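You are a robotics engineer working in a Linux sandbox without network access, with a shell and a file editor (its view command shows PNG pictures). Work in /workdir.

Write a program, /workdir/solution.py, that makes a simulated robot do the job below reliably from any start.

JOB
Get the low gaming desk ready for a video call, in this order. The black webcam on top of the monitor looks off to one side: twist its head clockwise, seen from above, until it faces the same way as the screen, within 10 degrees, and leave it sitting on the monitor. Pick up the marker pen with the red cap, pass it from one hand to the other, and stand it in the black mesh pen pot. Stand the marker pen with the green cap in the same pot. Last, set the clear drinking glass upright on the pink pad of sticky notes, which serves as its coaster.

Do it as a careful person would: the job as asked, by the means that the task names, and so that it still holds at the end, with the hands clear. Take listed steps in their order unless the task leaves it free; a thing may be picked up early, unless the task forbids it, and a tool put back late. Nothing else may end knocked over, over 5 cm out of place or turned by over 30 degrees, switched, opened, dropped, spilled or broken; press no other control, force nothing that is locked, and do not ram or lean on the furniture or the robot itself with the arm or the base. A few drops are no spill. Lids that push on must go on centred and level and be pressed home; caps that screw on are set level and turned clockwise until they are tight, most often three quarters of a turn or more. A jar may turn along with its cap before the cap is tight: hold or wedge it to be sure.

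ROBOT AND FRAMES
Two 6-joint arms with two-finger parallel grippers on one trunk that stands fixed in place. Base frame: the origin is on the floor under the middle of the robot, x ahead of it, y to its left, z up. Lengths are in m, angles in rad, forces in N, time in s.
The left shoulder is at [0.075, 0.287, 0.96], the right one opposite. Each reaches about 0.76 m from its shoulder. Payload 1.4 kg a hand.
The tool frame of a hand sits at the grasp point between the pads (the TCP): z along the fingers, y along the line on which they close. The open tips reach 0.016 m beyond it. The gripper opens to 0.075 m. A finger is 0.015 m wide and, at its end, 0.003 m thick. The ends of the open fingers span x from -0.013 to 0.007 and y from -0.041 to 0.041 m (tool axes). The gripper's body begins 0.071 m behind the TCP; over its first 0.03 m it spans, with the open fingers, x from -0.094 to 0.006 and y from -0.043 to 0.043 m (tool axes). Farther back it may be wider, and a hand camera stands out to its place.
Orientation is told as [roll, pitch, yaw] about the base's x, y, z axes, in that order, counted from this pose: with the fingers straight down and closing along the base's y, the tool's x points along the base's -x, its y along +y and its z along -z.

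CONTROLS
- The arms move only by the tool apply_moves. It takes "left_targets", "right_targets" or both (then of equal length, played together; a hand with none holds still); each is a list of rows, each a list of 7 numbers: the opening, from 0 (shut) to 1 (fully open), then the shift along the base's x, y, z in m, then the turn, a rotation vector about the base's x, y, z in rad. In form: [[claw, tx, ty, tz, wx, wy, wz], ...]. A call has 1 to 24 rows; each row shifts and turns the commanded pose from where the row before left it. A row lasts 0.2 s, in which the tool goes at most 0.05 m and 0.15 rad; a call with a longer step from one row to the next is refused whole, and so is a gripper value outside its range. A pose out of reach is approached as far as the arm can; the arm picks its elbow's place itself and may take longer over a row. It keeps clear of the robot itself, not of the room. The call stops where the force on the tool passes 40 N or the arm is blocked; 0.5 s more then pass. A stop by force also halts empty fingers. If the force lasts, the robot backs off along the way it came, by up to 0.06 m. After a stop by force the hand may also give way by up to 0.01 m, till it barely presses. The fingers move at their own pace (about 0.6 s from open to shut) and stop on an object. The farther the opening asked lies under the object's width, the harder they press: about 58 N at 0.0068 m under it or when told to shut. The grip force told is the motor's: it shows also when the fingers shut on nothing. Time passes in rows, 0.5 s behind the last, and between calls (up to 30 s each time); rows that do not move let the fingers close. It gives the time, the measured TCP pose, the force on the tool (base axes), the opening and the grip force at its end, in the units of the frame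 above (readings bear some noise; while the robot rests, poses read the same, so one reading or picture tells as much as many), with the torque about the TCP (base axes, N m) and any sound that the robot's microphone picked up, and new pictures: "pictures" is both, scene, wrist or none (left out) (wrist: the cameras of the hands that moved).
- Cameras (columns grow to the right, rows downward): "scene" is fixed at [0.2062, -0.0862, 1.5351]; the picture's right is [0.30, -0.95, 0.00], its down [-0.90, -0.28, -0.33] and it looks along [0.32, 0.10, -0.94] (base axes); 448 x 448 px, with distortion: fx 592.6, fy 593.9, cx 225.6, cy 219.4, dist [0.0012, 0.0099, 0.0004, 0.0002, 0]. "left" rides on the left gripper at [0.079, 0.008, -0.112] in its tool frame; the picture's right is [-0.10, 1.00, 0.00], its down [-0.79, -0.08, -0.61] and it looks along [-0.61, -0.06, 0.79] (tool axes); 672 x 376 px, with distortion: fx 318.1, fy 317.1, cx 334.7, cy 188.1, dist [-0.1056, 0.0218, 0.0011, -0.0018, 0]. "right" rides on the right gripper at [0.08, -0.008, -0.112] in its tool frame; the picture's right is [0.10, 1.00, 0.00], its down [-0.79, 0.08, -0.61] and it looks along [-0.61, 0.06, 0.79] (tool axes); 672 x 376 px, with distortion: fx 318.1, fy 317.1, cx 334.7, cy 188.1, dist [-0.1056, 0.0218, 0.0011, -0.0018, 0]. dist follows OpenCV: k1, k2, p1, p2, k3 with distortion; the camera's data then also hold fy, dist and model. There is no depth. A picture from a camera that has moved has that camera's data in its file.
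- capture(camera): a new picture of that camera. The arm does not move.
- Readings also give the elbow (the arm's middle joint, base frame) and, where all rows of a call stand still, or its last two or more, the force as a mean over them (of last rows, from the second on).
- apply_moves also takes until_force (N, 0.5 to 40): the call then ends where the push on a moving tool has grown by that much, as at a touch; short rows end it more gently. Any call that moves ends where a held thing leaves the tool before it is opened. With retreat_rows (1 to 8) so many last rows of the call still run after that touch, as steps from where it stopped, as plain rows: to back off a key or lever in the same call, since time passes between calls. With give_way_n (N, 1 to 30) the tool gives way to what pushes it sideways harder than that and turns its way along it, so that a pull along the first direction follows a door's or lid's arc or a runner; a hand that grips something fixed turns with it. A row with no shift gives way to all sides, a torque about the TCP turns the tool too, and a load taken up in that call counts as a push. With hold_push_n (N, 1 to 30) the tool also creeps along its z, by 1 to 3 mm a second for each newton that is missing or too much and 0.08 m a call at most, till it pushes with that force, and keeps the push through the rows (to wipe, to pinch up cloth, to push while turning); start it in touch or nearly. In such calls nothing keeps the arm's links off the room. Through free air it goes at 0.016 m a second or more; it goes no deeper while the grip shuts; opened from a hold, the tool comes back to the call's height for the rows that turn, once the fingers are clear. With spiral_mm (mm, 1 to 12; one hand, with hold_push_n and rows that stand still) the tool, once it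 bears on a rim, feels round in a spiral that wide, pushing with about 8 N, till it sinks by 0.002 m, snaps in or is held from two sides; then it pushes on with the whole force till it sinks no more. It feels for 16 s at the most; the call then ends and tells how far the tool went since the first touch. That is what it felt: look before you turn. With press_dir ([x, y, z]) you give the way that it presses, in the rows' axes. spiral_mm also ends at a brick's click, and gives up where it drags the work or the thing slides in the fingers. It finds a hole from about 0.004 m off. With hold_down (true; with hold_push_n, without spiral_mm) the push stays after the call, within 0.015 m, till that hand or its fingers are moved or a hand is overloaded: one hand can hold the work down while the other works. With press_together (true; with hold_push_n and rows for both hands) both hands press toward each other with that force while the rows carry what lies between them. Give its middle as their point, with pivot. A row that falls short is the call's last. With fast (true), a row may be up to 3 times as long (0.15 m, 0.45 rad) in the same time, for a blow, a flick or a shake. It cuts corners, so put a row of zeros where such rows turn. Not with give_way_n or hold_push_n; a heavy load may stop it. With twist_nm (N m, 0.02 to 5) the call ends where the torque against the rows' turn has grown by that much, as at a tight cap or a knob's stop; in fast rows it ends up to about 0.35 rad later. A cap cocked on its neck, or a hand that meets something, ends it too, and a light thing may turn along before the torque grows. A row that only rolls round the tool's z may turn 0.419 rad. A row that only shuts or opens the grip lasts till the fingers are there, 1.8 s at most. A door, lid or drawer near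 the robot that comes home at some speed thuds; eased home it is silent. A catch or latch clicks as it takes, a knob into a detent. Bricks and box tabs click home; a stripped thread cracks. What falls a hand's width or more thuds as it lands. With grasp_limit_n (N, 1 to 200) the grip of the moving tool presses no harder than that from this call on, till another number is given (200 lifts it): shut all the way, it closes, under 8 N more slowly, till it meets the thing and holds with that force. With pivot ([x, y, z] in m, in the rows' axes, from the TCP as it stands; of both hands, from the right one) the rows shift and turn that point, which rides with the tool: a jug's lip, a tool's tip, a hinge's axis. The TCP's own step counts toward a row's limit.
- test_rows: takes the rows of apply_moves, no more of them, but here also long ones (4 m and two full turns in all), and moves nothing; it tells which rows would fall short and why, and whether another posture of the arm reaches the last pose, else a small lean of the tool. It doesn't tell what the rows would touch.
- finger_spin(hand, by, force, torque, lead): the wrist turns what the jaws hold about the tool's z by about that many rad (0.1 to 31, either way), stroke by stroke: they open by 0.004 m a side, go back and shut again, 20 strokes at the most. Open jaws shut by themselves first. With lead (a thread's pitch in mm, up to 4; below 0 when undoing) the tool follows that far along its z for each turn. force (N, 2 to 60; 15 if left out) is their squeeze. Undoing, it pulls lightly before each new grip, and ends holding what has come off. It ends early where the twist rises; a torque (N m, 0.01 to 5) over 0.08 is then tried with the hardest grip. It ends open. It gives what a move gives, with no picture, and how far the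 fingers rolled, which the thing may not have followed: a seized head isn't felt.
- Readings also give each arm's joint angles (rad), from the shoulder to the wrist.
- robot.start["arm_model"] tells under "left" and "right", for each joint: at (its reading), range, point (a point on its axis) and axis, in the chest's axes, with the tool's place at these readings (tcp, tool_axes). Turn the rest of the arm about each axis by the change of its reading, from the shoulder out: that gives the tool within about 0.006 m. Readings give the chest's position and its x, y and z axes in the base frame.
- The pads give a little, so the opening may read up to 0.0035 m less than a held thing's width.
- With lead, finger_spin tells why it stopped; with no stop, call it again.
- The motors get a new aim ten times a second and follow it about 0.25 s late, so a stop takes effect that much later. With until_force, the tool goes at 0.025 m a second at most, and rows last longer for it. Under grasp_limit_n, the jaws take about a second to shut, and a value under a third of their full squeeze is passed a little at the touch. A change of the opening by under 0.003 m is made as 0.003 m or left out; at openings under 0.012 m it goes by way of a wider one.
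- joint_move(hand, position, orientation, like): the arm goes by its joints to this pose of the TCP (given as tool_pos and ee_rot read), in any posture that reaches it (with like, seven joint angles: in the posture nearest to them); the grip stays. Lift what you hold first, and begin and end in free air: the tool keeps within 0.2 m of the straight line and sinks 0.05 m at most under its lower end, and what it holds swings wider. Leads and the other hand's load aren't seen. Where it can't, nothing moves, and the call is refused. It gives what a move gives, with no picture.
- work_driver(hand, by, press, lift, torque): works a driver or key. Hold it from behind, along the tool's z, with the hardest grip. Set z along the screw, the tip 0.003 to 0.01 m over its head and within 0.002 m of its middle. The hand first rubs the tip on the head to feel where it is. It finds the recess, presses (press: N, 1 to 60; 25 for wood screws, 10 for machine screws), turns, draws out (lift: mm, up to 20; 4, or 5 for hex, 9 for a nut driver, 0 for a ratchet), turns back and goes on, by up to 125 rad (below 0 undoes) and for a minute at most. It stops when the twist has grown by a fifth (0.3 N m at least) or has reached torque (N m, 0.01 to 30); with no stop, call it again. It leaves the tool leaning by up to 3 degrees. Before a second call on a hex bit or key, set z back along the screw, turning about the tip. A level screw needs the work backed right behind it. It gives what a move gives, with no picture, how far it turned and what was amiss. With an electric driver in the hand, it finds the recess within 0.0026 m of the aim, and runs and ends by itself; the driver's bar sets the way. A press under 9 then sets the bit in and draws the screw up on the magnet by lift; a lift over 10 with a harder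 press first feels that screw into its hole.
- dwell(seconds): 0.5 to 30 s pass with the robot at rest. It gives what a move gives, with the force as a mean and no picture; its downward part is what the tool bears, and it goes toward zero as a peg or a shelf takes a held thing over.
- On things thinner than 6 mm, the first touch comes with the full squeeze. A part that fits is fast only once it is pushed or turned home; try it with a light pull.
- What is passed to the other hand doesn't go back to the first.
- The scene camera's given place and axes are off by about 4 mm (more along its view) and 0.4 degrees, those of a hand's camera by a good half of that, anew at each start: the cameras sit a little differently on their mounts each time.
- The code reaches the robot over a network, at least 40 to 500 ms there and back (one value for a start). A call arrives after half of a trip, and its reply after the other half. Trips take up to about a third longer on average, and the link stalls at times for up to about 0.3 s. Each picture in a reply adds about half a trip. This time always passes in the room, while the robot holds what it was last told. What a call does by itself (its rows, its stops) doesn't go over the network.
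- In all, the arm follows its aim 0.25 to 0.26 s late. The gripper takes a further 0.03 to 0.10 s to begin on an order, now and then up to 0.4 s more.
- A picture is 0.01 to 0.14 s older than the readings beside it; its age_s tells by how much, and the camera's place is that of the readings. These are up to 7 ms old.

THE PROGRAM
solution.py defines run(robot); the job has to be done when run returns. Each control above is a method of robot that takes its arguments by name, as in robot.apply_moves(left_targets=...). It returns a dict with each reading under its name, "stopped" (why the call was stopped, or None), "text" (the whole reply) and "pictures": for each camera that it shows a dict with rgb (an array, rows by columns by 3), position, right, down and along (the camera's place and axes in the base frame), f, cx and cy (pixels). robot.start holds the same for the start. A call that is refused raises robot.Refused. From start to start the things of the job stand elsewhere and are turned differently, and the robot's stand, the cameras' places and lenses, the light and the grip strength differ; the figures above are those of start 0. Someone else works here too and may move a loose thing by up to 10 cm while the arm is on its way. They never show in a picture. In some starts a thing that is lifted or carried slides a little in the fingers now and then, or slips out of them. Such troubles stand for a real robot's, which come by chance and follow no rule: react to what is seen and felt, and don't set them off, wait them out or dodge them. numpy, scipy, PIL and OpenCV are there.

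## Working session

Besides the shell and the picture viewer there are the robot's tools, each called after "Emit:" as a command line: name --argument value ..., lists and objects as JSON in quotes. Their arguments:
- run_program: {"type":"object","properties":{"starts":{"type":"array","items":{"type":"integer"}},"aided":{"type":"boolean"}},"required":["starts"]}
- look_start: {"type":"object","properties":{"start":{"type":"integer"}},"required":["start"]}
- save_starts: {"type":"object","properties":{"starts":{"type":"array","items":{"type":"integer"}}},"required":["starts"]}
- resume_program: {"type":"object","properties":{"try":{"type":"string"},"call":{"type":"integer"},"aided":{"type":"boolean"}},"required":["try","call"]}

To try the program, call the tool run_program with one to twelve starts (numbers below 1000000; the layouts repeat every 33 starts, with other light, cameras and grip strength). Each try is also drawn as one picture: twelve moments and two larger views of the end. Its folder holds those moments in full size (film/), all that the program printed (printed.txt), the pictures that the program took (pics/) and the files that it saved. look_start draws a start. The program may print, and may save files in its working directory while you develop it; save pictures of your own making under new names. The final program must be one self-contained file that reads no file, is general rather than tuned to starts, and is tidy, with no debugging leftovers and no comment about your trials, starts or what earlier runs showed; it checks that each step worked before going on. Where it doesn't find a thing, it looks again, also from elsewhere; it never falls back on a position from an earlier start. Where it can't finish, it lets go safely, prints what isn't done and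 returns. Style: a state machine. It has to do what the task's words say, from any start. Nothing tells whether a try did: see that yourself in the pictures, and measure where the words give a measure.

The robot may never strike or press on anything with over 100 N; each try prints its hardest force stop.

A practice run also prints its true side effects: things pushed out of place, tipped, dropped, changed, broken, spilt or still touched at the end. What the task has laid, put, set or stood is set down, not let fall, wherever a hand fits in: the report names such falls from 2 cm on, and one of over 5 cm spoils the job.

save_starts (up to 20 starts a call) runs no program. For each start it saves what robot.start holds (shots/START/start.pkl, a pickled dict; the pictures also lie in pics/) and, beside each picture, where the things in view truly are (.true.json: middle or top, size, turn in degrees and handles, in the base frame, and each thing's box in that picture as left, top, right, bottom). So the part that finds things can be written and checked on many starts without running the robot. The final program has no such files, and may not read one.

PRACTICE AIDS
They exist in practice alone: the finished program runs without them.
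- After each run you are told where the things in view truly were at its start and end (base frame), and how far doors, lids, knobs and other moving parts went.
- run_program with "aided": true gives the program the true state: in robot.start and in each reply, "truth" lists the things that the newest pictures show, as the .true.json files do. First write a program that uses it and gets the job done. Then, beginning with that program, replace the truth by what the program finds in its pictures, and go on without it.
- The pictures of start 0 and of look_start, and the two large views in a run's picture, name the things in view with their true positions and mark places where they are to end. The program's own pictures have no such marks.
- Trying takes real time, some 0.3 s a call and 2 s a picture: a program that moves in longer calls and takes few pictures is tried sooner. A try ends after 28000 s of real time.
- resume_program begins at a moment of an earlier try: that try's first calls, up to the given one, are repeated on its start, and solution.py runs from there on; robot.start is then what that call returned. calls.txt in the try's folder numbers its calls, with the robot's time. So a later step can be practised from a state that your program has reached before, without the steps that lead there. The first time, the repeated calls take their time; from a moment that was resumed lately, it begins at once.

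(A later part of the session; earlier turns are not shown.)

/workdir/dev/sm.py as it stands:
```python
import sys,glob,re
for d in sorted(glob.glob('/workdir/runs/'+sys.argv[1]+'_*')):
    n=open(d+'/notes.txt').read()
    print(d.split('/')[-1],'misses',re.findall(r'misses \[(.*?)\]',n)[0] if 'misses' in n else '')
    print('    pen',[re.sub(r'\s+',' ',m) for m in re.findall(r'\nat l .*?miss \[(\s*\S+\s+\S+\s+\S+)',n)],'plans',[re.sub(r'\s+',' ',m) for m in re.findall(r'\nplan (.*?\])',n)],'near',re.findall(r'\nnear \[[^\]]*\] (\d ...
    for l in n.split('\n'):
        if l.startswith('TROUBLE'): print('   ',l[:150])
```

```bash
cd /workdir/dev; ls; wc -l src/*.py; cat build.sh; python3 sm.py 024 | head -80
```

```text
a.png
b.png
ba.pkl
ba.py
ba2.py
ba3.py
baS.pkl
base.py
build.sh
dbg.py
ds.pkl
ds.py
ds2.py
ds3.py
ds4.py
ds5.py
ds_old.pkl
e1.py
e2.py
e3.py
e4.py
e5.py
e6.py
ed.py
f.py
fing.py
g010.pkl
harness.py
kin.py
kp.py
lag.py
lag2.py
lib.py
m.py
mem.py
mont.py
o1.txt
o2.txt
off.py
off2.py
off3.py
r4.py
r5.py
r6.py
r7.py
r8.py
reach1.py
reach2.py
reach3.py
rp.py
scene0.png
scene1.png
scene2.png
sm.py
src
src_014
src_019
src_022
st_020_start17.pkl
st_020_start25.pkl
st_020_start26.pkl
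st_020_start31.pkl
st_022_start24.pkl
st_022_start38.pkl
st_022_start39.pkl
st_022_start40.pkl
st_022_start68.pkl
summ.py
t1.py
t10.py
t11.py
t12.py
t13.py
t14.py
t15.py
t16.py
t17.py
t18.py
t19.py
t2.py
t20.py
t21.py
t3.py
t4.py
t5.py
t6.py
t7.py
t8.py
t9.py
v.py
v005.pkl
v007.pkl
w.py
why.py
x1.py
x2.py
x3.py
x4.py
x5.py
x6.py
  346 src/a_core.py
  261 src/b_find.py
  177 src/c_move.py
  600 src/d_job.py
 1384 total
#!/bin/bash
# usage: build.sh [experiment files...]   (no args: the final program)
cd /workdir/dev
if [ $# -eq 0 ]; then cat src/*.py | grep -v '#dbg$' > ../solution.py; else cat src/*.py harness.py "$@" > ../solution.py; fi
python3 -m py_compile ../solution.py && rm -rf ../__pycache__
024_start33 misses (3.8, 3.8, 24), (3.8, 3.8, 84), (3.9, 3.9, 58)
    pen ['-0.7 -0.6 -0.', '-1. 1. -1.1'] plans ['right [22.5 30. 7. ]'] near ['0.55']
024_start36 misses (5.0, 5.0, 24), (5.3, 5.3, 5), (5.6, 5.6, 210)
    pen ['-1.7 1.4 -0.3', '-0.6 0.2 0.1'] plans ['right [22.5 30. 7. ]'] near ['0.54']
024_start41 misses (4.2, 4.2, 195), (4.4, 4.4, 180), (4.9, 4.9, 62)
    pen [' 0.4 -0.9 1.', ' 0.5 -0.2 -0.5'] plans ['right [ 7.5 30. 7. ]'] near ['0.6']
024_start44 misses (4.0, 4.0, 179), (4.2, 4.2, 54), (4.8, 4.8, 56)
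    pen ['-0.5 -0.2 0.1', ' 0.7 -0.1 0.6'] plans ['right [ 0. 25. 7.]'] near ['0.57']
024_start45 misses (4.0, 4.0, 174), (4.6, 4.6, 229), (6.5, 6.5, 24)
    pen ['-0.4 -0.2 -0.6', '-0.8 0.6 -0.8'] plans ['right [37.5 30. 7. ]'] near ['0.55']
024_start48 misses (4.3, 4.3, 366), (4.7, 4.7, 375), (6.9, 6.9, 340)
    pen [' 0.6 -1. 0.6', ' 1.5 -0.9 0.3'] plans ['left [ 0. 30. 7.]', 'right [60. 30. 7.]'] near ['0.52', '0.31']
024_start51 misses (4.2, 4.2, 30), (4.3, 4.3, 319), (4.6, 4.6, 333)
    pen [' 1.5 0.8 0.5', ' 1.3 0.4 -0.2'] plans ['left [ 0. 30. 7.]', 'right [60. 30. 7.]'] near ['0.59', '0.32']
024_start54 misses (5.0, 5.0, 328), (5.1, 5.1, 191), (5.7, 5.7, 30)
    pen [' 0. -0.4 -0.2', '-1.2 -0.8 -0.7'] plans ['left [ 0. 30. 7.]', 'right [60. 30. 7.]'] near ['0.53', '0.4']
024_start73 misses (4.4, 4.4, 418), (4.5, 4.5, 57), (5.2, 5.2, 306)
    pen [' 1.9 -1.1 0.5', '0.2 0.5 0.3'] plans ['left [ 0. 25. 7.]', 'right [60. 30. 2.]'] near ['0.57', '0.5']
024_start75 misses (5.0, 5.0, 317), (5.5, 5.5, 5), (6.0, 6.0, 370)
    pen [' 1.1 -0.3 -0.', '-0.4 0.9 0.2'] plans ['left [ 0. 30. 7.]', 'right [52.5 30. 7. ]'] near ['0.54', '0.49']
```

```bash
cd /workdir/dev; cat src/d_job.py
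```

```text
# ---------------------------------------------------------------- the job

# Poses of the left hand, as TCP and attitude; the right hand's are their mirror image about MIDDLE_Y.
MIDDLE_Y = -0.035
CLEAR_HEIGHT = DESK_GUESS + 0.22      # a hand this high passes over all that is loose on the desk
SURVEY = [((0.37, 0.08, 0.80), (10, 8, 10)), ((0.40, 0.22, 0.80), (-55, 20, 0)), ((0.35, 0.10, 0.66), (-5, -15, 0)),
          ((0.33, 0.06, 0.57), (15, 30, 0)), ((0.34, 0.22, 0.58), (-45, 20, 0)), ((0.33, 0.15, 0.55), (-90, 15, 0)),
          ((0.37, 0.12, 0.60), (-75, 60, 0))]
WALL_LOOKS = [((0.41, 0.17, 0.87), (-10, 45, 0)), ((0.42, 0.14, 0.93), (-15, 55, 0)), ((0.42, 0.22, 0.93), (5, 55, 0))]
PARKED = (0.35, 0.25, 0.86), (-10, 10, 0)
DESK_LOOKS = [(0, -5, 0.24), (-45, 15, 0.19), (-90, 15, 0.17)]      # yaw, tilt and distance from the thing
WATCH = (-90, 35, 0.28)     # the same, for the left hand while the right one works

WEBCAM_LEAN = 0.05      # the webcam sits on the monitor leaning back by this much
GLASS_OPENING, GLASS_WEIGHT = 0.02, 3.2
PINCH_DEPTHS = (0.007, 0.002, -0.003)       # of the TCP under the glass's rim; the lesser ones gain reach

# Each step: what it does, its first state, and the colour of its pen.
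STEPS = [('survey the desk', 'survey', None),
         ('turn the webcam', 'find_webcam', None),
         ('pass the red pen over and stand it in the pot', 'find_pen', red),
         ('stand the green pen in the pot', 'find_pen', green),
         ('set the glass on the pad', 'find_glass', None),
         ('take the hands clear', 'withdraw', None)]
TRIES = 6


def around(place, reach):
    return place[0] - reach, place[0] + reach, place[1] - reach, place[1] + reach


def pen_in_hand(holds, pose):
    """Pens in the base frame, from holds: the pen's middle in tool axes, and its cap's angle from z toward x."""
    angle = holds[..., 3]
    axis = np.stack([np.sin(angle), 0 * angle, np.cos(angle)], -1)
    return np.concatenate([pose[0] + holds[..., :3] @ pose[1].T, axis @ pose[1].T], -1)


def hold_of(pen, pose):
    middle, axis = (pen[:3] - pose[0]) @ pose[1], pen[3:] @ pose[1]
    return np.array([middle[0], 0.0, middle[2], np.arctan2(axis[0], axis[2])])


class Job:
    """The states of the job: each does its part, checks it and tells the state to go on with."""

    def __init__(self, robot):
        self.robot, self.reply = robot, robot.start
        self.left, self.right = Hand('left', self), Hand('right', self)
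        self.steps, self.tries, self.holder = list(STEPS), 0, None
        self.first_state, self.colour = STEPS[0][1:]

    def next_step(self):
        del self.steps[0]
        if not self.steps:
            print('The job is done.')
            return None
        self.first_state, self.colour = self.steps[0][1:]
        self.tries = 0
        return self.first_state

    def again(self, state):
        """Goes back to an earlier state, unless the step has been tried too often."""
        self.tries += 1
        return state if self.tries <= TRIES else 'give_up'

    # ------------------------------------------------------------ getting about and looking

    def other(self, hand):
        return self.right if hand is self.left else self.left

    def mirrored(self, hand, tcp, angles):
        if hand is self.left:
            return np.array(tcp), attitude(*angles)
        return np.array([tcp[0], 2 * MIDDLE_Y - tcp[1], tcp[2]]), attitude(-angles[0], angles[1], -angles[2])

    def aside(self, hand):
        side = 1 if hand is self.left else -1
        return np.array([0.35, 0.29 * side, 0.66]), attitude(-30 * side, 20)

    def way_to(self, hand, goal):
        """Poses that lead to a goal over the things on the desk and round the robot's chest."""
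        (tcp, axes), clear, way = hand.pose(), CLEAR_HEIGHT, []
        if tcp[2] < clear:
            way.append((np.r_[tcp[:2], clear], axes))
        if (tcp[2] > 0.72) != (goal[0][2] > 0.72):
            way.append(self.aside(hand))
        if goal[0][2] < clear:
            way.append((np.r_[goal[0][:2], clear], goal[1]))
        return *way, goal

    def travel(self, hand, goal):
        hand.move(*self.way_to(hand, goal))

    def make_way(self, hand):
        """Takes a hand from over the middle of the desk."""
        tcp = hand.pose()[0]
        if abs(tcp[1]) < 0.24 or tcp[2] < CLEAR_HEIGHT:
            self.travel(hand, self.aside(hand))

    def look_at(self, hand, point, yaw, tilt, distance):
        """A picture of a point of the desk, from as near to the given side, tilt and distance as the arm gets."""
        yaw, target = yaw if hand is self.left else -yaw, np.r_[point[:2], self.level + 0.1]
        shifts = grid(np.arange(-0.1, 0.11, 0.02), [0.0], np.arange(0, 0.2, 0.02))
        for shift in shifts[np.argsort(norm(shifts), kind='stable')]:
            tcp = target - attitude(yaw, tilt) @ [-0.025, 0, distance] + shift
            sight = target - tcp
            pose = tcp, attitude(yaw, np.degrees(np.arctan2(sight @ heading(np.radians(yaw)), -sight[2]) - 0.025 / distance))
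            front = np.max(hand_balls(*pose, FULL_OPENING) @ [1, 0, 0, 1])
            if front < self.screen[0] - 0.03 and hand.can_follow(*self.way_to(hand, pose)):
                hand.opening = FULL_OPENING
                self.travel(hand, pose)
                break
        return hand.look()

    def seek(self, name, hand, point, find, sure):
        """Looks at a point, and then all over the desk, till `find` is sure of a thing; also tells the pictures."""
        views, row = [], np.mean(self.area[:2]) - 0.02
        for looker, place in ((hand, point), (self.right, (row, MIDDLE_Y - 0.13)), (self.left, (row, MIDDLE_Y + 0.13))):
            self.make_way(self.other(looker))
            for look in DESK_LOOKS:
                views.append(self.look_at(looker, place, *look))
                if len(views) > 1:
                    thing, rating = find(views[-3:])
                    note('seek', name, thing[:3] * 1000, thing[3:] * 57.3, round(rating, 2))  #dbg
                    if rating > sure:
                        return thing, views[-3:]
        raise Trouble(f'the {name} was not found')

    def holds(self, hand):
        """Whether the jaws are shut on something as wide as this step's pen, or as the glass's wall."""
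        low, high = (0.012, 0.023) if self.colour else (0.003, 0.009)
        return hand.opening == 0 and low < hand.width < high

    def check_held(self, hand):
        if not self.holds(hand):
            raise Trouble(f'the {"pen" if self.colour else "glass"} is not in the {hand.name} hand')

    def pot_in(self, views):
        return find_vessel(rate_pot, views, self.area, self.level + POT_HEIGHT, apart=self.glass)

    # ------------------------------------------------------------ survey

    def survey(self):
        self.calibration, views = Calibration([self.left.arm, self.right.arm]), []
        self.travel(self.left, (np.array([0.34, 0.26, 0.95]), attitude(0)))
        for hand in (self.right, self.left):
            hand.opening = FULL_OPENING
            for place in WALL_LOOKS:
                self.travel(hand, self.mirrored(hand, *place))
                mount = camera_mount(hand.picture())
                if mount is not None:
                    hand.arm.mount = mount
                    break
            hand.opening = 0.003
            for place in SURVEY:
                hand.move(backed(self.mirrored(hand, *place), 0, 0.01 * self.tries))
                views.append(hand.picture())
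                self.calibration.add(views[-1])
            self.travel(hand, self.mirrored(hand, *PARKED))
        if self.calibration.solve(20, 0.1) > 0.002:
            raise Trouble('the pictures of the survey do not agree')
        self.screen, self.screen_yaw = self.calibration.screen()
        self.area = np.repeat(self.screen[:2], 2) + [-0.29, -0.06, -0.36, 0.25]
        views = [view for index, view in enumerate(views) if index % len(SURVEY) in (2, 4, 5)]
        self.pad, pad_rating = find_pad(views, self.area, DESK_GUESS, 0.008)
        rim = self.pad[2] - PAD_HEIGHT + POT_HEIGHT
        self.pot, pot_rating = find_vessel(rate_pot, views, self.area, [rim - 0.003, rim + 0.003], 0.003)
        if pad_rating < 0.4 or pot_rating < 0.4:
            raise Trouble('the pad and the pot were not found')
        self.level = self.pot[2] - POT_HEIGHT
        self.glass = find_vessel(rate_glass, views, self.area, self.level + GLASS_HEIGHT, apart=self.pot)[0]
        self.pens = {colour: find_pen(views, self.area, self.level, colour)[0] for colour in (red, green)}
        note('survey', self.screen * 1000, self.pad[:3] * 1000, round(pad_rating, 2), self.pot * 1000, round(pot_rating, 2), self.glass * 1000, *[p[:3] * 1000 for p in self.pens.values()])  #dbg
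        return self.next_step()

    # ------------------------------------------------------------ webcam

    def fit_head(self, views, seeds):
        up = unit(UP + WEBCAM_LEAN * heading(self.screen_yaw))
        head = search(lambda guesses: rate(rate_head, views, guesses, up), seeds, [0.003] * 3 + [0.1], 8)[0]
        head[3] = (head[3] - self.screen_yaw + np.pi / 2) % np.pi - np.pi / 2 + self.screen_yaw
        note('head', head[:3] * 1000, np.degrees(head[3] - self.screen_yaw).round(1), [round(float(rate_head(v, head[None], up)[0]), 2) for v in views])  #dbg
        return head, best_rating(rate_head, views, head, up)

    def find_webcam(self):
        """Finds the webcam on the monitor's top, and so also checks which way it faces."""
        left, face, views = self.left, self.screen[0], []
        left.opening = FULL_OPENING
        seeds = grid([face + 0.01, face + 0.022], np.arange(-0.15, 0.22, 0.004), np.arange(0.71, 0.77, 0.004),
                     np.radians([-30, 0, 30, 60]))
        for y, z, yaw in ((0.14, 0.85, -25), (0.03, 0.85, 0), (0.09, 0.86, -10), (-0.02, 0.85, -5)):
            self.travel(left, (np.array([max(face - 0.09, 0.41), y, z + 0.005 * self.tries]), attitude(yaw, 32)))
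            views.append(left.look())
            if len(views) > 1:
                self.head, rating = self.fit_head(views, seeds)
                if rating > 0.52:
                    self.mark('head')  #dbg
                    return 'twist_webcam' if abs(self.head[3] - self.screen_yaw) > np.radians(5) else self.next_step()
        raise Trouble('the webcam was not found')

    def head_grip(self, yaw, tilt, lean, sink=0.0):
        """The hand's pose on the webcam's head when that has this yaw; tilt and lean in degrees."""
        leaning = turn(np.radians(lean) * np.cross(UP, heading(self.screen_yaw)))
        return self.head[:3] + (0.004 - sink) * UP - 0.002 * heading(yaw), leaning @ attitude(np.degrees(yaw) - 90, tilt)

    def twist_webcam(self):
        """Turns the head while pressing it down a little, which keeps its clip seated on the monitor."""
        left = self.left
        for hold in ((40, 2), (44, 0), (46, -3), (46, -4.5), (47, -6)):
            if left.reaches(*self.head_grip(self.screen_yaw, *hold)):
                break
        pose = self.head_grip(self.head[3], *hold)
        left.opening = 0.065
        left.move(backed(pose, 0.06, 0.04))
        left.look()
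        left.move(backed(pose, 0.05), pace=CALM)
        left.look()
        self.head = self.fit_head(self.calibration.views[-4:], self.head[None])[0]
        pose = self.head_grip(self.head[3], *hold)
        left.creep(pose, 0.05, 2)
        left.settle(pose)
        left.grip(0, 12)
        self.mark('hgrip', 'left', pose)  #dbg
        if abs(left.width - HEAD_DEPTH) < 0.008:
            end = self.screen_yaw - np.copysign(np.radians(2), self.head[3] - self.screen_yaw)
            left.move(*[self.head_grip(yaw, *hold, sink=0.005) for yaw in np.linspace(self.head[3], end, 10)],
                      pace=SLOW, free=False)
            pose = self.head_grip(end, *hold)
        self.leave_webcam(pose)
        return self.again('find_webcam')

    def leave_webcam(self, pose):
        self.left.grip(FULL_OPENING)
        self.left.move(*[backed((pose[0] - [nearer, 0, 0], pose[1]), back, rise)
                         for nearer, back, rise in ((0.012, 0.02, 0.045), (0.06, 0.04, 0.09))], pace=SLOW)

    # ------------------------------------------------------------ pens

    def other_pen(self):
        return self.pens[green if self.colour is red else red]

    def find_pen(self):
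        def find(views):
            return find_pen(views, self.area, self.level, self.colour)

        self.pens[self.colour], views = self.seek('pen', self.left, self.pens[self.colour], find, 0.75)
        if self.colour is red:
            pen, rating = find_pen(views, self.area, self.level, green)
            if rating > 0.6:
                self.pens[green] = pen
        return 'pick_pen'

    def pen_grip(self):
        """The left hand's pose on the pen, and its opening: narrow and off to one side where a pen lies next to it."""
        pen, other = self.pens[self.colour], self.other_pen()
        axes = attitude(np.degrees(np.arctan2(pen[4], pen[3])), 25)
        tcp = pen[:3] - 0.005 * pen[3:] + 0.007 * UP
        tcp[2] = max(tcp[2], self.level + 0.019)
        if gap(pen_balls(pen), pen_balls(other)) > 0.015:
            return (tcp, axes), 0.034
        return (tcp + 0.002 * np.sign((pen[:3] - other[:3]) @ axes[:, 1]) * axes[:, 1], axes), 0.024

    def pick_pen(self):
        left, colour, views = self.left, self.colour, []
        self.make_way(self.right)
        pose, left.opening = self.pen_grip()
        self.travel(left, backed(pose, 0.12))
        for distance in (0.07, 0.035):
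            left.move(backed(pose, distance), pace=SLOW)
            views.append(left.look())
            self.pens[colour] = fit_pen(views, self.pens[colour], colour, [0.002, 0.002, 0, 0.02, 0.02, 0])[0]
            note('near', self.pens[colour] * 1000, rate(rate_pen, views[-1:], self.pens[colour], colour).round(2).tolist())  #dbg
            if rate(rate_pen, views[-1:], self.pens[colour], colour)[0] < 0.5:
                raise Trouble('the pen is not where it was seen')
            pose = self.pen_grip()[0]
        left.settle(backed(pose, 0.028), tries=3)
        left.creep(pose, 0.028, 5)
        self.mark('at', 'left', pose)  #dbg
        left.grip(0, 30)
        self.holder, self.hold, self.taken_at = left, hold_of(self.pens[colour], left.pose()), pose
        left.move(backed(pose, 0, 0.04), pace=SLOW)
        self.mark('up', 'left')  #dbg
        self.check_held(left)
        return 'pass_pen'

    def fit_hold(self, views):
        """Finds how the pen now sits in the hand that holds it, from pictures taken since that hand last moved."""
        pose = self.holder.pose()
        slides, twists = grid(np.arange(-0.03, 0.031, 0.005), np.arange(-0.6, 0.61, 0.1)).T
        angles = self.hold[3] + twists
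        along = np.c_[np.sin(angles), 0 * angles, np.cos(angles)]
        slides = slides + self.hold[:3] @ [np.sin(self.hold[3]), 0, np.cos(self.hold[3])]
< truncated lines 296-315 >
...-90, tilt)), pace=CALM)
        self.check_held(left)
        views, pose = [left.look()], self.taking_pose()
        right.opening = 0.04
        self.travel(right, (pose[0] + [-0.03, -0.09, 0.03], attitude(52, 32)))
        views.append(right.look())
        right.move(backed(pose, 0.07, 0.02))
        views.append(right.look())
        self.fit_hold(views)
        pose = self.taking_pose()
        right.creep(pose, 0.05, 2)
        right.settle(pose, 0.0015, 2)
        self.mark('take', 'right', pose)  #dbg
        right.grip(0, 30)
        self.check_held(right)
        self.holder, self.hold = right, hold_of(pen_in_hand(self.hold, left.pose()), right.pose())
        left.grip(0.05)
        left.move(backed(left.pose(), 0.05), pace=CALM)
        self.mark('taken', 'right')  #dbg
        self.check_held(right)
        return 'stand_pen'

    def standing_pose(self, yaw, lean, ahead, aside):
        """The right hand's pose, and the pen's, with the pen's foot on the pot's floor and its top leaning back."""
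        forward = heading(np.radians(yaw))
        axes = attitude(yaw, lean + (np.degrees(self.hold[3]) + 90) % 180 - 90)
        pen = pen_in_hand(self.hold * [1, 0, 1, 1], (np.zeros(3), axes))
        foot = self.pot + ahead * forward + aside * np.cross(UP, forward) - (POT_DEPTH - 0.002) * UP
        tcp = foot + PEN_LENGTH / 2 * np.sign(pen[5]) * pen[3:] - pen[:3]
        return (tcp, axes), np.r_[tcp + pen[:3], pen[3:]]

    def way_into_pot(self, yaw, lean, ahead, aside):
        """The hand's and the pen's poses on the way down: upright over the pot, and leaning ever more within it."""
        for height, share in ((0.145, 0), (0.1, 0), (0.07, 0.3), (0.035, 0.7), (0.012, 1), (0.0, 1)):
            pose, pen = self.standing_pose(yaw, share * lean, ahead - height * np.tan(np.radians(lean)), aside)
            yield backed(pose, 0, height), pen + np.r_[height * UP, 0, 0, 0]

    def plan_standing(self):
        """The way to stand the pen that leaves the most room, and leans it away from the glass and the pad."""
        things = np.r_[vessel_balls(self.pot), vessel_balls(self.glass), pen_balls(self.other_pen())]

        def room(pose, pen):
            return gap(np.r_[pen_balls(pen), hand_balls(*pose, 0.028)], things)

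        def merit(way, places):
            top = self.pot[:2] - 0.06 * heading(np.radians(way[0]))[:2]
            return min(0.008, *(room(*place) for place in places)) + 1e-4 * way[1] \
                + 0.04 * min(norm(top - self.pad[:2]), norm(top - self.glass[:2]))

        ways = grid(np.arange(-30, 61, 15), [11, 17], np.arange(-0.012, 0.021, 0.004), np.arange(-0.024, 0.025, 0.003))
        ways = sorted(ways, key=lambda way: -merit(way, [self.standing_pose(*way)]))[:400]
        for way in sorted(ways, key=lambda way: -merit(way, self.way_into_pot(*way))):
            poses = [pose for pose, _ in self.way_into_pot(*way)]
            if self.right.can_follow(*poses):
                note('way', way * [1, 1, 1e3, 1e3], 'room', [round(1e3 * room(*p), 1).item() for p in self.way_into_pot(*way)])  #dbg
                return poses
        raise Trouble('the pot is out of reach')

    def stand_pen(self):
        left, right = self.left, self.right
        self.look_at(left, self.pot + [0, 0.03, 0], *WATCH)
        right.move(self.plan_standing()[0], pace=CALM)
        self.check_held(right)
        views = [left.look(), right.look()]
        self.fit_hold(views)
        pot, rating = self.pot_in(views[:1])
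        note('pot', pot * 1000, round(rating, 2))  #dbg
        if rating < 0.3:
            raise Trouble('the pot was not seen')
        if norm(pot - self.pot) > 0.01:
            self.pot = pot
            return self.again('stand_pen')
        self.lower_pen()
        return 'check_pen'

    def lower_pen(self):
        right, poses = self.right, self.plan_standing()
        right.move(*poses[:2], pace=CALM)
        right.settle(poses[1], 0.0015)
        for index, pose in enumerate(poses[2:]):
            right.move(pose, pace=CALM, free=index == 0)
        self.mark('in', 'right', pose)  #dbg
        right.grip(0.028)
        self.holder = None
        right.move(backed(pose, 0.012, 0.03), poses[0], pace=CALM)

    def check_pen(self):
        views = [self.look_at(self.left, self.pot + [0, 0.03, 0], *WATCH)]
        for look in ((0, 5, 0.17), (-50, 25, 0.17), (-90, 30, 0.17)):
            views.append(self.look_at(self.right, self.pot, *look))
            pot, rating = self.pot_in(views)
            pen, pen_rating = find_potted_pen(views, pot, self.colour)
            note('check', pot * 1000, round(rating, 2), pen * 1000, round(pen_rating, 2), round(cap_rating(views, pen, self.colour), 2))  #dbg
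            self.mark('checked', 'right')  #dbg
            if rating > 0.3 and pen_rating > 0.4 and cap_rating(views, pen, self.colour) > 0.5:
                self.pot, self.pens[self.colour] = pot, pen
                return self.next_step()
        return self.again('find_pen')

    # ------------------------------------------------------------ glass

    def find_glass(self):
        """Finds the glass and the pad, and so also checks whether the one stands on the other."""
        hand = self.left if self.glass[1] > MIDDLE_Y else self.right
        self.glass = self.seek('glass', hand, self.glass, lambda views: find_glass(views, self.area, self.level, self.pot), 0.4)[0]
        self.pad = self.seek('pad', self.right, self.pad, lambda views: find_pad(views, self.area, self.level), 0.5)[0]
        self.mark('gfound', 'right')  #dbg
        if norm(self.glass - self.place_on_pad()) < 0.009:
            return self.next_step()
        return 'pick_glass'

    def place_on_pad(self):
        return np.r_[self.pad[:2], self.level + PAD_HEIGHT + GLASS_HEIGHT]

    def glass_grip(self, hand, rim, yaw, tilt, depth):
        """The pose that pinches the glass's wall on the hand's own side, the TCP so deep under the rim."""
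        side, forward = 1 if hand is self.left else -1, heading(np.radians(yaw))
        return (rim[:3] + side * (GLASS_RADIUS - 0.003) * np.cross(UP, forward) - 0.004 * forward - depth * UP,
                turn(-side * GLASS_TAPER * forward) @ attitude(yaw, tilt))

    def glass_grips(self, hand, rim, ways):
        """Those of the ways to pinch the glass at a place that a hand reaches, the best first."""
        things = np.vstack([vessel_balls(self.pot), *map(pen_balls, self.pens.values())])
        rooms = np.array([min(gap(hand_balls(*backed(self.glass_grip(hand, rim, *way), back), GLASS_OPENING), things)
                              for back in (0, 0.015, 0.03)) for way in ways])
        merits = np.minimum(rooms, 0.015) - 5e-5 * np.abs(ways[:, 0]) - 1e-4 * np.abs(ways[:, 1] - 30) + 2 * ways[:, 2]
        return (ways[index] for index in np.argsort(-merits)
                if rooms[index] > 0.002 and hand.reaches(*self.glass_grip(hand, rim, *ways[index]), 0.012))

    def carry_poses(self, hand, start, taking, goal, setting):
        """The poses of a carry, from taking the glass to setting it down: over the pens, unless it is a short one."""
        first, last = self.glass_grip(hand, start, *taking), self.glass_grip(hand, goal, *setting)
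        top = max(self.level + 0.24 * (norm(goal - start) > 0.07), first[0][2] + 0.02, last[0][2] + 0.02)
        return first, (np.r_[first[0][:2], top], first[1]), (np.r_[last[0][:2], top], last[1]), last

    def plan_carry(self, hand, start, goal, depths=PINCH_DEPTHS[:1]):
        """The ways in which a hand takes the glass at one place and sets it at another; None if it can't."""
        yaws = np.arange(-45, 61, 7.5)
        for taking in self.glass_grips(hand, start, grid(yaws, np.arange(10, 41, 5), depths)):
            pose = self.glass_grip(hand, start, *taking)
            if hand.can_follow(*self.way_to(hand, backed(pose, 0.04, 0.06)), backed(pose, 0.04), pose, margin=0.012):
                for setting in self.glass_grips(hand, goal, grid(yaws, taking[1:2], taking[2:])):
                    poses = self.carry_poses(hand, start, taking, goal, setting)
                    if hand.can_follow(backed(pose, 0, 0.12), *poses, margin=0.012):
                        return hand, taking, goal, setting
        return None

    def halfway_place(self):
        """A free place for the glass beside the pot, as little out of line with the pad as the right hand needs."""
        y = max(self.pot[1] + 0.092, self.glass[1] - 0.15)
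        places = [np.array([self.pad[0] + shift, y, self.level + GLASS_HEIGHT]) for shift in (0, -0.008, 0.008, -0.015, 0.015)]
        for depths in (PINCH_DEPTHS[:1], PINCH_DEPTHS[1:2], PINCH_DEPTHS[2:]):
            for place in places:
                if all(self.plan_carry(self.right, place + [off, 0.003, 0], self.place_on_pad(), depths) for off in (-0.003, 0.003)):
                    return place
        return places[0]

    def plan_glass(self):
        """Straight to the pad where a hand reaches both places well, else first to a place nearer the right hand."""
        on_pad = self.place_on_pad()
        plan = self.plan_carry(self.right, self.glass + [0.002, 0.002, 0], on_pad) or self.plan_carry(self.left, self.glass, on_pad)
        if not plan and self.glass[1] > self.pot[1] + 0.105:
            plan = self.plan_carry(self.left, self.glass, self.halfway_place())
        plan = plan or self.plan_carry(self.right, self.glass + [0.002, 0.002, 0], on_pad, PINCH_DEPTHS) \
            or self.plan_carry(self.right, self.glass, on_pad, PINCH_DEPTHS)
        if not plan:
            raise Trouble('the glass cannot be brought to the pad')
        return plan

    def pick_glass(self):
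        self.make_way(self.left)
        self.make_way(self.right)
        hand, self.taking, self.goal, self.setting = self.plan_glass()
        note('plan', hand.name, self.taking * [1, 1, 1e3], self.goal * 1000, self.setting[0])  #dbg
        pose = self.glass_grip(hand, self.glass, *self.taking)
        hand.opening = GLASS_OPENING
        self.travel(hand, backed(pose, 0.04, 0.06))
        hand.move(backed(pose, 0.04), pace=CALM)
        view = hand.look()
        glass, rating = find_vessel(rate_glass, [view], around(self.glass, 0.012), self.glass[2])
        note('near', glass * 1000, round(rating, 2))  #dbg
        if rating < 0.3:
            raise Trouble('the glass is not where it was seen')
        self.glass = glass
        pose = self.glass_grip(hand, self.glass, *self.taking)
        hand.settle(backed(pose, 0.036), 0.0015, 3)
        hand.creep(pose, 0.036, 6)
        hand.settle(pose, 0.0015, 2)
        self.mark('gat', hand.name, pose)  #dbg
        hand.grip(0, 40)
        self.mark('ggrip', hand.name, pose)  #dbg
        self.check_held(hand)
        self.holder, self.taken_at = hand, pose
        hand.load_at = (self.glass - GLASS_HEIGHT / 2 * UP - pose[0]) @ pose[1]
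        hand.move(backed(pose, 0, 0.002), pace=SLOW, free=False, load=GLASS_WEIGHT)
        hand.move(backed(pose, 0, 0.02), pace=SLOW)
        self.mark('gup', hand.name, backed(pose, 0, 0.02))  #dbg
        self.check_held(hand)
        return 'set_glass'

    def set_glass(self):
        hand = self.holder
        (top, _), *way, pose = self.carry_poses(hand, self.glass, self.taking, self.goal, self.setting)[1:]
        tcp, axes = hand.pose()
        hand.move((np.r_[tcp[:2], top[2]], axes), *way, backed(pose, 0, 0.02), pace=CALM)
        self.mark('ghover', hand.name, backed(pose, 0, 0.02))  #dbg
        self.check_held(hand)
        self.set_down(hand, pose)
        self.glass = self.goal
        return self.again('find_glass')

    def set_down(self, hand, pose):
        """Lowers what a hand holds till the desk bears it, which is early if it has slid in the fingers; lets go."""
        hand.settle(backed(pose, 0, 0.018), 0.0015, 3)
        for rise in (0.012, 0.008, 0.004, 0.0):
            hand.move(backed(pose, 0, rise), pace=SLOW, free=False)
            if hand.miss(*backed(pose, 0, rise))[2] < -0.003:
                break
        self.mark('gdown', hand.name, pose)  #dbg
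        pose = backed(pose, 0, -hand.miss(*pose)[2])
        hand.move(backed(pose, 0, -0.002), pace=SLOW, free=False, load=0.0)
        self.mark('grest', hand.name, pose)  #dbg
        hand.grip(hand.width + 0.011)
        self.holder = None
        hand.move(backed(pose, 0.015, 0.03), backed(pose, 0.02, 0.08), pace=CALM)
        self.mark('gout', hand.name)  #dbg

    # ------------------------------------------------------------ trouble, and ending

    def free_hands(self):
        """Draws back each hand that holds nothing."""
        if self.first_state == 'survey':
            self.left.arm.trust_readings()
            self.right.arm.trust_readings()
        if self.holder and not self.holds(self.holder):
            self.holder = None
        if self.first_state == 'find_webcam' and self.left.pose()[0][0] > self.screen[0] - 0.05:
            self.leave_webcam(self.left.pose())
        for hand in (self.right, self.left):
            if hand is not self.holder:
                hand.load = 0.0
                if hand.opening == 0:
                    hand.grip(hand.width + 0.011)
                self.make_way(hand)

    def recover(self):
        """Goes on with the thing that is still held; else looks how the step stands."""
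        last_holder = self.holder
        self.free_hands()
        if not self.holder:
            return 'check_pen' if self.colour and last_holder is self.right else self.first_state
        if not self.colour:
            return 'set_glass'
        tcp, axes = self.holder.pose()
        self.holder.move((np.r_[tcp[:2], self.level + 0.26], axes), pace=CALM)
        return 'pass_pen' if self.holder is self.left else 'stand_pen'

    def withdraw(self):
        self.free_hands()
        return self.next_step()

    def give_up(self):
        """Puts down what is held: where it was taken, or in the glass if it is a pen that has changed hands."""
        print('Not done:', '; '.join(step[0] for step in self.steps))
        self.free_hands()
        if self.holder is self.right and self.colour:
            self.pot = self.glass + 0.01 * UP
            self.lower_pen()
        elif self.holder:
            self.holder.move(*self.way_to(self.holder, backed(self.taken_at, 0, 0.02)), pace=CALM)
            self.set_down(self.holder, self.taken_at)
        self.free_hands()
        return None


def run(robot):
    job = Job(robot)
    state = job.first_state
    while state:
        note('==', state, 'call', LOG.n)  #dbg
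        try:
            state = getattr(job, state)()
        except (Trouble, robot.Refused) as trouble:
            print(f'{state}: {trouble}')
            note('TROUBLE', trouble); job.mark('trouble', 'left'); job.mark('trouble', 'right'); job.mark('trouble', 'left', None, 'scene')  #dbg
            state = None if state == 'give_up' else job.again('recover')
```

```bash
cd /workdir/dev; sed -n 292,320p src/d_job.py; cat src/c_move.py
```

```text
        slides, twists = grid(np.arange(-0.03, 0.031, 0.005), np.arange(-0.6, 0.61, 0.1)).T
        angles = self.hold[3] + twists
        along = np.c_[np.sin(angles), 0 * angles, np.cos(angles)]
        slides = slides + self.hold[:3] @ [np.sin(self.hold[3]), 0, np.cos(self.hold[3])]
        seeds = np.c_[slides[:, None] * along + [0, 0, 0.003], angles]
        hold, rating = search(lambda holds: rate(rate_pen, views, pen_in_hand(holds, pose), self.colour),
                              np.r_[seeds, self.hold[None]], [0.003, 0.002, 0.003, 0.05])
        note('hold', self.hold * [1e3, 1e3, 1e3, 57.3], '->', hold * [1e3, 1e3, 1e3, 57.3], [round(float(rate_pen(v, pen_in_hand(hold[None], pose), self.colour)[0]), 2) for v in views])  #dbg
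        if rating < 0.35:
            raise Trouble('the pen was not seen in the hand')
        self.hold = hold

    def taking_pose(self):
        """The right hand's pose on the raised end of the pen that the left hand holds."""
        pose = self.left.pose()
        pen = pen_in_hand(self.hold, pose)
        axis = pen[3:] * np.sign(pen[5])
        along = max(PEN_LENGTH / 2 - 0.02, (pose[0] - pen[:3]) @ axis + 0.04)
        return pen[:3] + along * axis, attitude(np.degrees(np.arctan2(-axis[1], -axis[0])), np.degrees(np.arccos(axis[2])) + 15)

    def pass_pen(self):
        left, right = self.left, self.right
        tilt = 135 + np.degrees(self.hold[3]) % 180 - 180
        left.move((np.array([max(self.screen[0] - 0.17, 0.345), 0.02, self.level + 0.235]), attitude(-90, tilt)), pace=CALM)
        self.check_held(left)
        views, pose = [left.look()], self.taking_pose()
        right.opening = 0.04
        self.travel(right, (pose[0] + [-0.03, -0.09, 0.03], attitude(52, 32)))
        views.append(right.look())


# ---------------------------------------------------------------- room to move
# Bodies are sets of balls: rows of x, y, z and radius.

def balls(points, radius):
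    return np.c_[points, np.broadcast_to(radius, len(points))]


def hand_balls(tcp, axes, opening):
    finger = [(x, side * (opening / 2 + radius), z, radius) for side in (-1, 1)
              for z, radius, back in ((0.014, 0.002, -0.008), (0.003, 0.0025, -0.009), (-0.012, 0.006, -0.012),
                                      (-0.03, 0.012, -0.018), (-0.055, 0.018, -0.03)) for x in (0.006 - radius, back)]
    body = np.array(finger + [(-0.044, 0, -0.11, 0.05), (-0.044, 0, -0.17, 0.05), (0.08, 0, -0.12, 0.025)])
    return balls(tcp + body[:, :3] @ axes.T, body[:, 3])


def pen_balls(pen):
    return balls(pen[:3] + np.linspace(-0.059, 0.059, 20)[:, None] * pen[3:], PEN_RADIUS + 0.0005)


def vessel_balls(rim, depths=(0, 0.03, 0.06, 0.085)):
    ring = rim[:3] + GLASS_RADIUS * heading(np.arange(48) * np.pi / 24)
    return balls(np.vstack([ring - depth * UP for depth in depths]), 0.002)


def gap(first, second):
    return np.min(cdist(first[:, :3], second[:, :3]) - first[:, 3:] - second[:, 3])


# ---------------------------------------------------------------- moving

BRISK, CALM, SLOW = (0.03, 0.1), (0.012, 0.07), (0.004, 0.035)      # shift and turn in a row


def backed(pose, distance, rise=0.0):
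    """A pose that lies back along the fingers from another, and higher."""
    return pose[0] - distance * pose[1][:, 2] + rise * UP, pose[1]


def waypoints(poses, pace):
    """The poses, one a row, of a way through the given ones that eases in and out."""
    legs = np.array([np.r_[b[0] - a[0], turn_between(a[1], b[1])] for a, b in zip(poses, poses[1:])])
    marks = np.r_[0, np.cumsum(np.maximum(norm(legs[:, :3]) / pace[0], norm(legs[:, 3:]) / pace[1]) + 1e-9)]
    count = int(np.ceil(marks[-1])) + 2
    speeds = np.minimum(np.minimum(np.arange(count), np.arange(count)[::-1]) + 1, 3)
    for mark in np.cumsum(speeds) / speeds.sum() * marks[-1]:
        leg = min(np.searchsorted(marks, mark), len(legs)) - 1
        step = legs[leg] * (mark - marks[leg]) / (marks[leg + 1] - marks[leg])
        yield poses[leg][0] + step[:3], turn(step[3:]) @ poses[leg][1]


class Hand:
    """Moves one arm to true poses and takes its pictures.

    Friction holds each joint back behind its command, so the command leads by as much, whichever
    way the joint turns. It also makes up for what the soft joints give under a load, and for
    a remaining bias, which is learnt from where the joints come to rest.
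    """

    FRICTION = np.array([0.0025, 0.013, 0.0025, 0.004, 0.005, 0.0035])

    def __init__(self, name, job):
        self.name, self.job = name, job
        self.arm = Arm(name, job.robot.start)
        self.opening = float(np.clip(self.width, 0, FULL_OPENING))
        self.command = self.angles
        self.lead, self.bias = np.zeros(6), np.zeros(6)
        self.load, self.load_at = 0.0, np.zeros(3)      # the weight that the hand bears, and where, in tool axes

    @property
    def width(self):
        return self.job.reply[self.name + '_width']

    @property
    def angles(self):
        return self.arm.joints(self.job.reply)

    def pose(self):
        return self.arm.true_pose(self.angles)

    def miss(self, tcp, axes):
        at, at_axes = self.pose()
        return np.r_[tcp - at, turn_between(at_axes, axes)]

    def reaches(self, tcp, axes, margin=0.025):
        angles, miss = self.arm.solve(tcp, axes, self.arm.rest, margin)
        return miss < 0.0005 and self.arm.clears_chest(angles)

    def can_follow(self, *poses, margin=0.025):
        """Whether the arm can pass through poses from here, with a little room to spare toward the robot's body."""
        if not all(self.reaches(*pose, margin) for pose in poses[::-1]):
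            return False
        aims = [self.arm.chain(self.arm.solve(tcp - [0.006, 0, 0], axes, self.arm.rest, 0.02)[0])[:2] for tcp, axes in poses]
        rows = [[1.0, *(aim[0] - last[0]), *turn_between(last[1], aim[1])]
                for last, aim in zip([self.arm.chain(self.command), *aims], aims)]
        return 'would fall short' not in self.job.robot.test_rows(**{self.name + '_targets': rows})['text']

    def send(self, rows, **options):
        """Plays rows; a call that ends early is trouble, and leaves the command where the hand has got to."""
        robot = self.job.robot
        for part in np.array_split(np.array(rows), (len(rows) + 23) // 24):
            reply = self.job.reply = robot.apply_moves(**{self.name + '_targets': part.tolist()}, **options)
            cause = reply['stopped'] or next((key for key in reply if 'out of reach' in key), None)
            if cause:
                self.command, self.lead = self.angles, np.zeros(6)
                if not reply['stopped']:
                    self.job.reply = robot.joint_move(hand=self.name, position=reply[self.name + '_tool_pos'],
                                                      orientation=reply[self.name + '_ee_rot'],
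                                                      like=reply[self.name + '_joint angles'])
                raise Trouble(f'the {self.name} hand was stopped ({cause})')

    def round_chest(self, pose, angles):
        """Joint readings for a pose, or for one a little ahead of it where the chest is in the way."""
        for ahead in np.r_[np.arange(0, 0.05, 0.002), 0]:
            bent = self.arm.solve(pose[0] + [ahead, 0, 0], pose[1], angles, 0.004)[0]
            if self.arm.clears_chest(bent):
                break
        return bent

    def move(self, *goals, pace=BRISK, free=True, load=None):
        """Takes the TCP through poses, to bear `load` at their end; `free` says that it presses on nothing."""
        angles, rows, poses = self.angles, [], list(waypoints([self.pose(), *goals], pace))
        aim = self.arm.chain(self.command)[:2]
        for pose, self.load in zip(poses, np.linspace(self.load, self.load if load is None else load, len(poses))):
            before, angles = angles, self.round_chest(pose, angles)
            self.lead = np.clip(self.lead + 8 * (angles - before), -self.FRICTION, self.FRICTION)
            self.command = np.clip(angles + self.lead + self.bias - self.load * self.arm.sag(angles, self.load_at),
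                                   self.arm.stops[0] + 0.001, self.arm.stops[1] - 0.001)
            last, aim = aim, self.arm.chain(self.command)[:2]
            step = np.r_[aim[0] - last[0], turn_between(last[1], aim[1])]
            parts = int(max(norm(step[:3]) / 0.048, norm(step[3:]) / 0.145)) + 1
            rows += [[self.opening / FULL_OPENING, *(step / parts)]] * parts
        self.send(rows)
        if free:
            MISSES.append((round(1e3 * norm(self.arm.true_pose(angles)[0] - self.pose()[0]), 1).item(), round(1e3 * norm(goals[-1][0] - self.pose()[0]), 1).item(), LOG.n))  #dbg
            if norm(self.arm.true_pose(angles)[0] - self.pose()[0]) > 0.02:
                raise Trouble(f'the {self.name} hand is held back')
            self.bias = np.clip(self.bias + 0.6 * (angles - self.angles), -0.04, 0.04)

    def settle(self, pose, tolerance=0.001, tries=5):
        """Moves to a pose close by, and works off what it then still misses."""
        for _ in range(tries):
            miss = self.miss(*pose)
            if norm(miss[:3]) < tolerance and norm(miss[3:]) < 15 * tolerance:
                break
            self.move(pose, pace=SLOW)
        if norm(self.miss(*pose)[:3]) > 0.007:
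            raise Trouble(f'the {self.name} hand does not get to its place')

    def creep(self, pose, distance, steps):
        """Comes along the fingers to a pose in steps, and takes one back where it strays or is held up."""
        step = 1
        for _ in range(steps + 6):
            goal = backed(pose, distance * (1 - step / steps))
            self.move(goal, pace=SLOW)
            step = step + 1 if norm(self.miss(*goal)[:3]) < 0.004 else max(step - 1, 0)
            if step > steps:
                return
        raise Trouble(f'something is in the way of the {self.name} hand')

    def grip(self, opening, force=None):
        """Sets the jaws' opening, with a limit to their squeeze, and waits till they are there."""
        self.opening = float(np.clip(opening, 0, FULL_OPENING))
        self.send([[self.opening / FULL_OPENING, 0, 0, 0, 0, 0, 0]] * 3, **({'grasp_limit_n': force} if force else {}))

    def picture(self):
        return View(self.arm, {**self.job.reply, **self.job.robot.capture(camera=self.name)})

    def look(self):
        """A picture that is tied to the earlier ones, which also tells where the hand truly is."""
        view = self.picture()
        self.job.calibration.add(view)
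        self.job.calibration.solve(6, 0.012)
        view.update()
        self.arm.slack = view.slack
        return view
```

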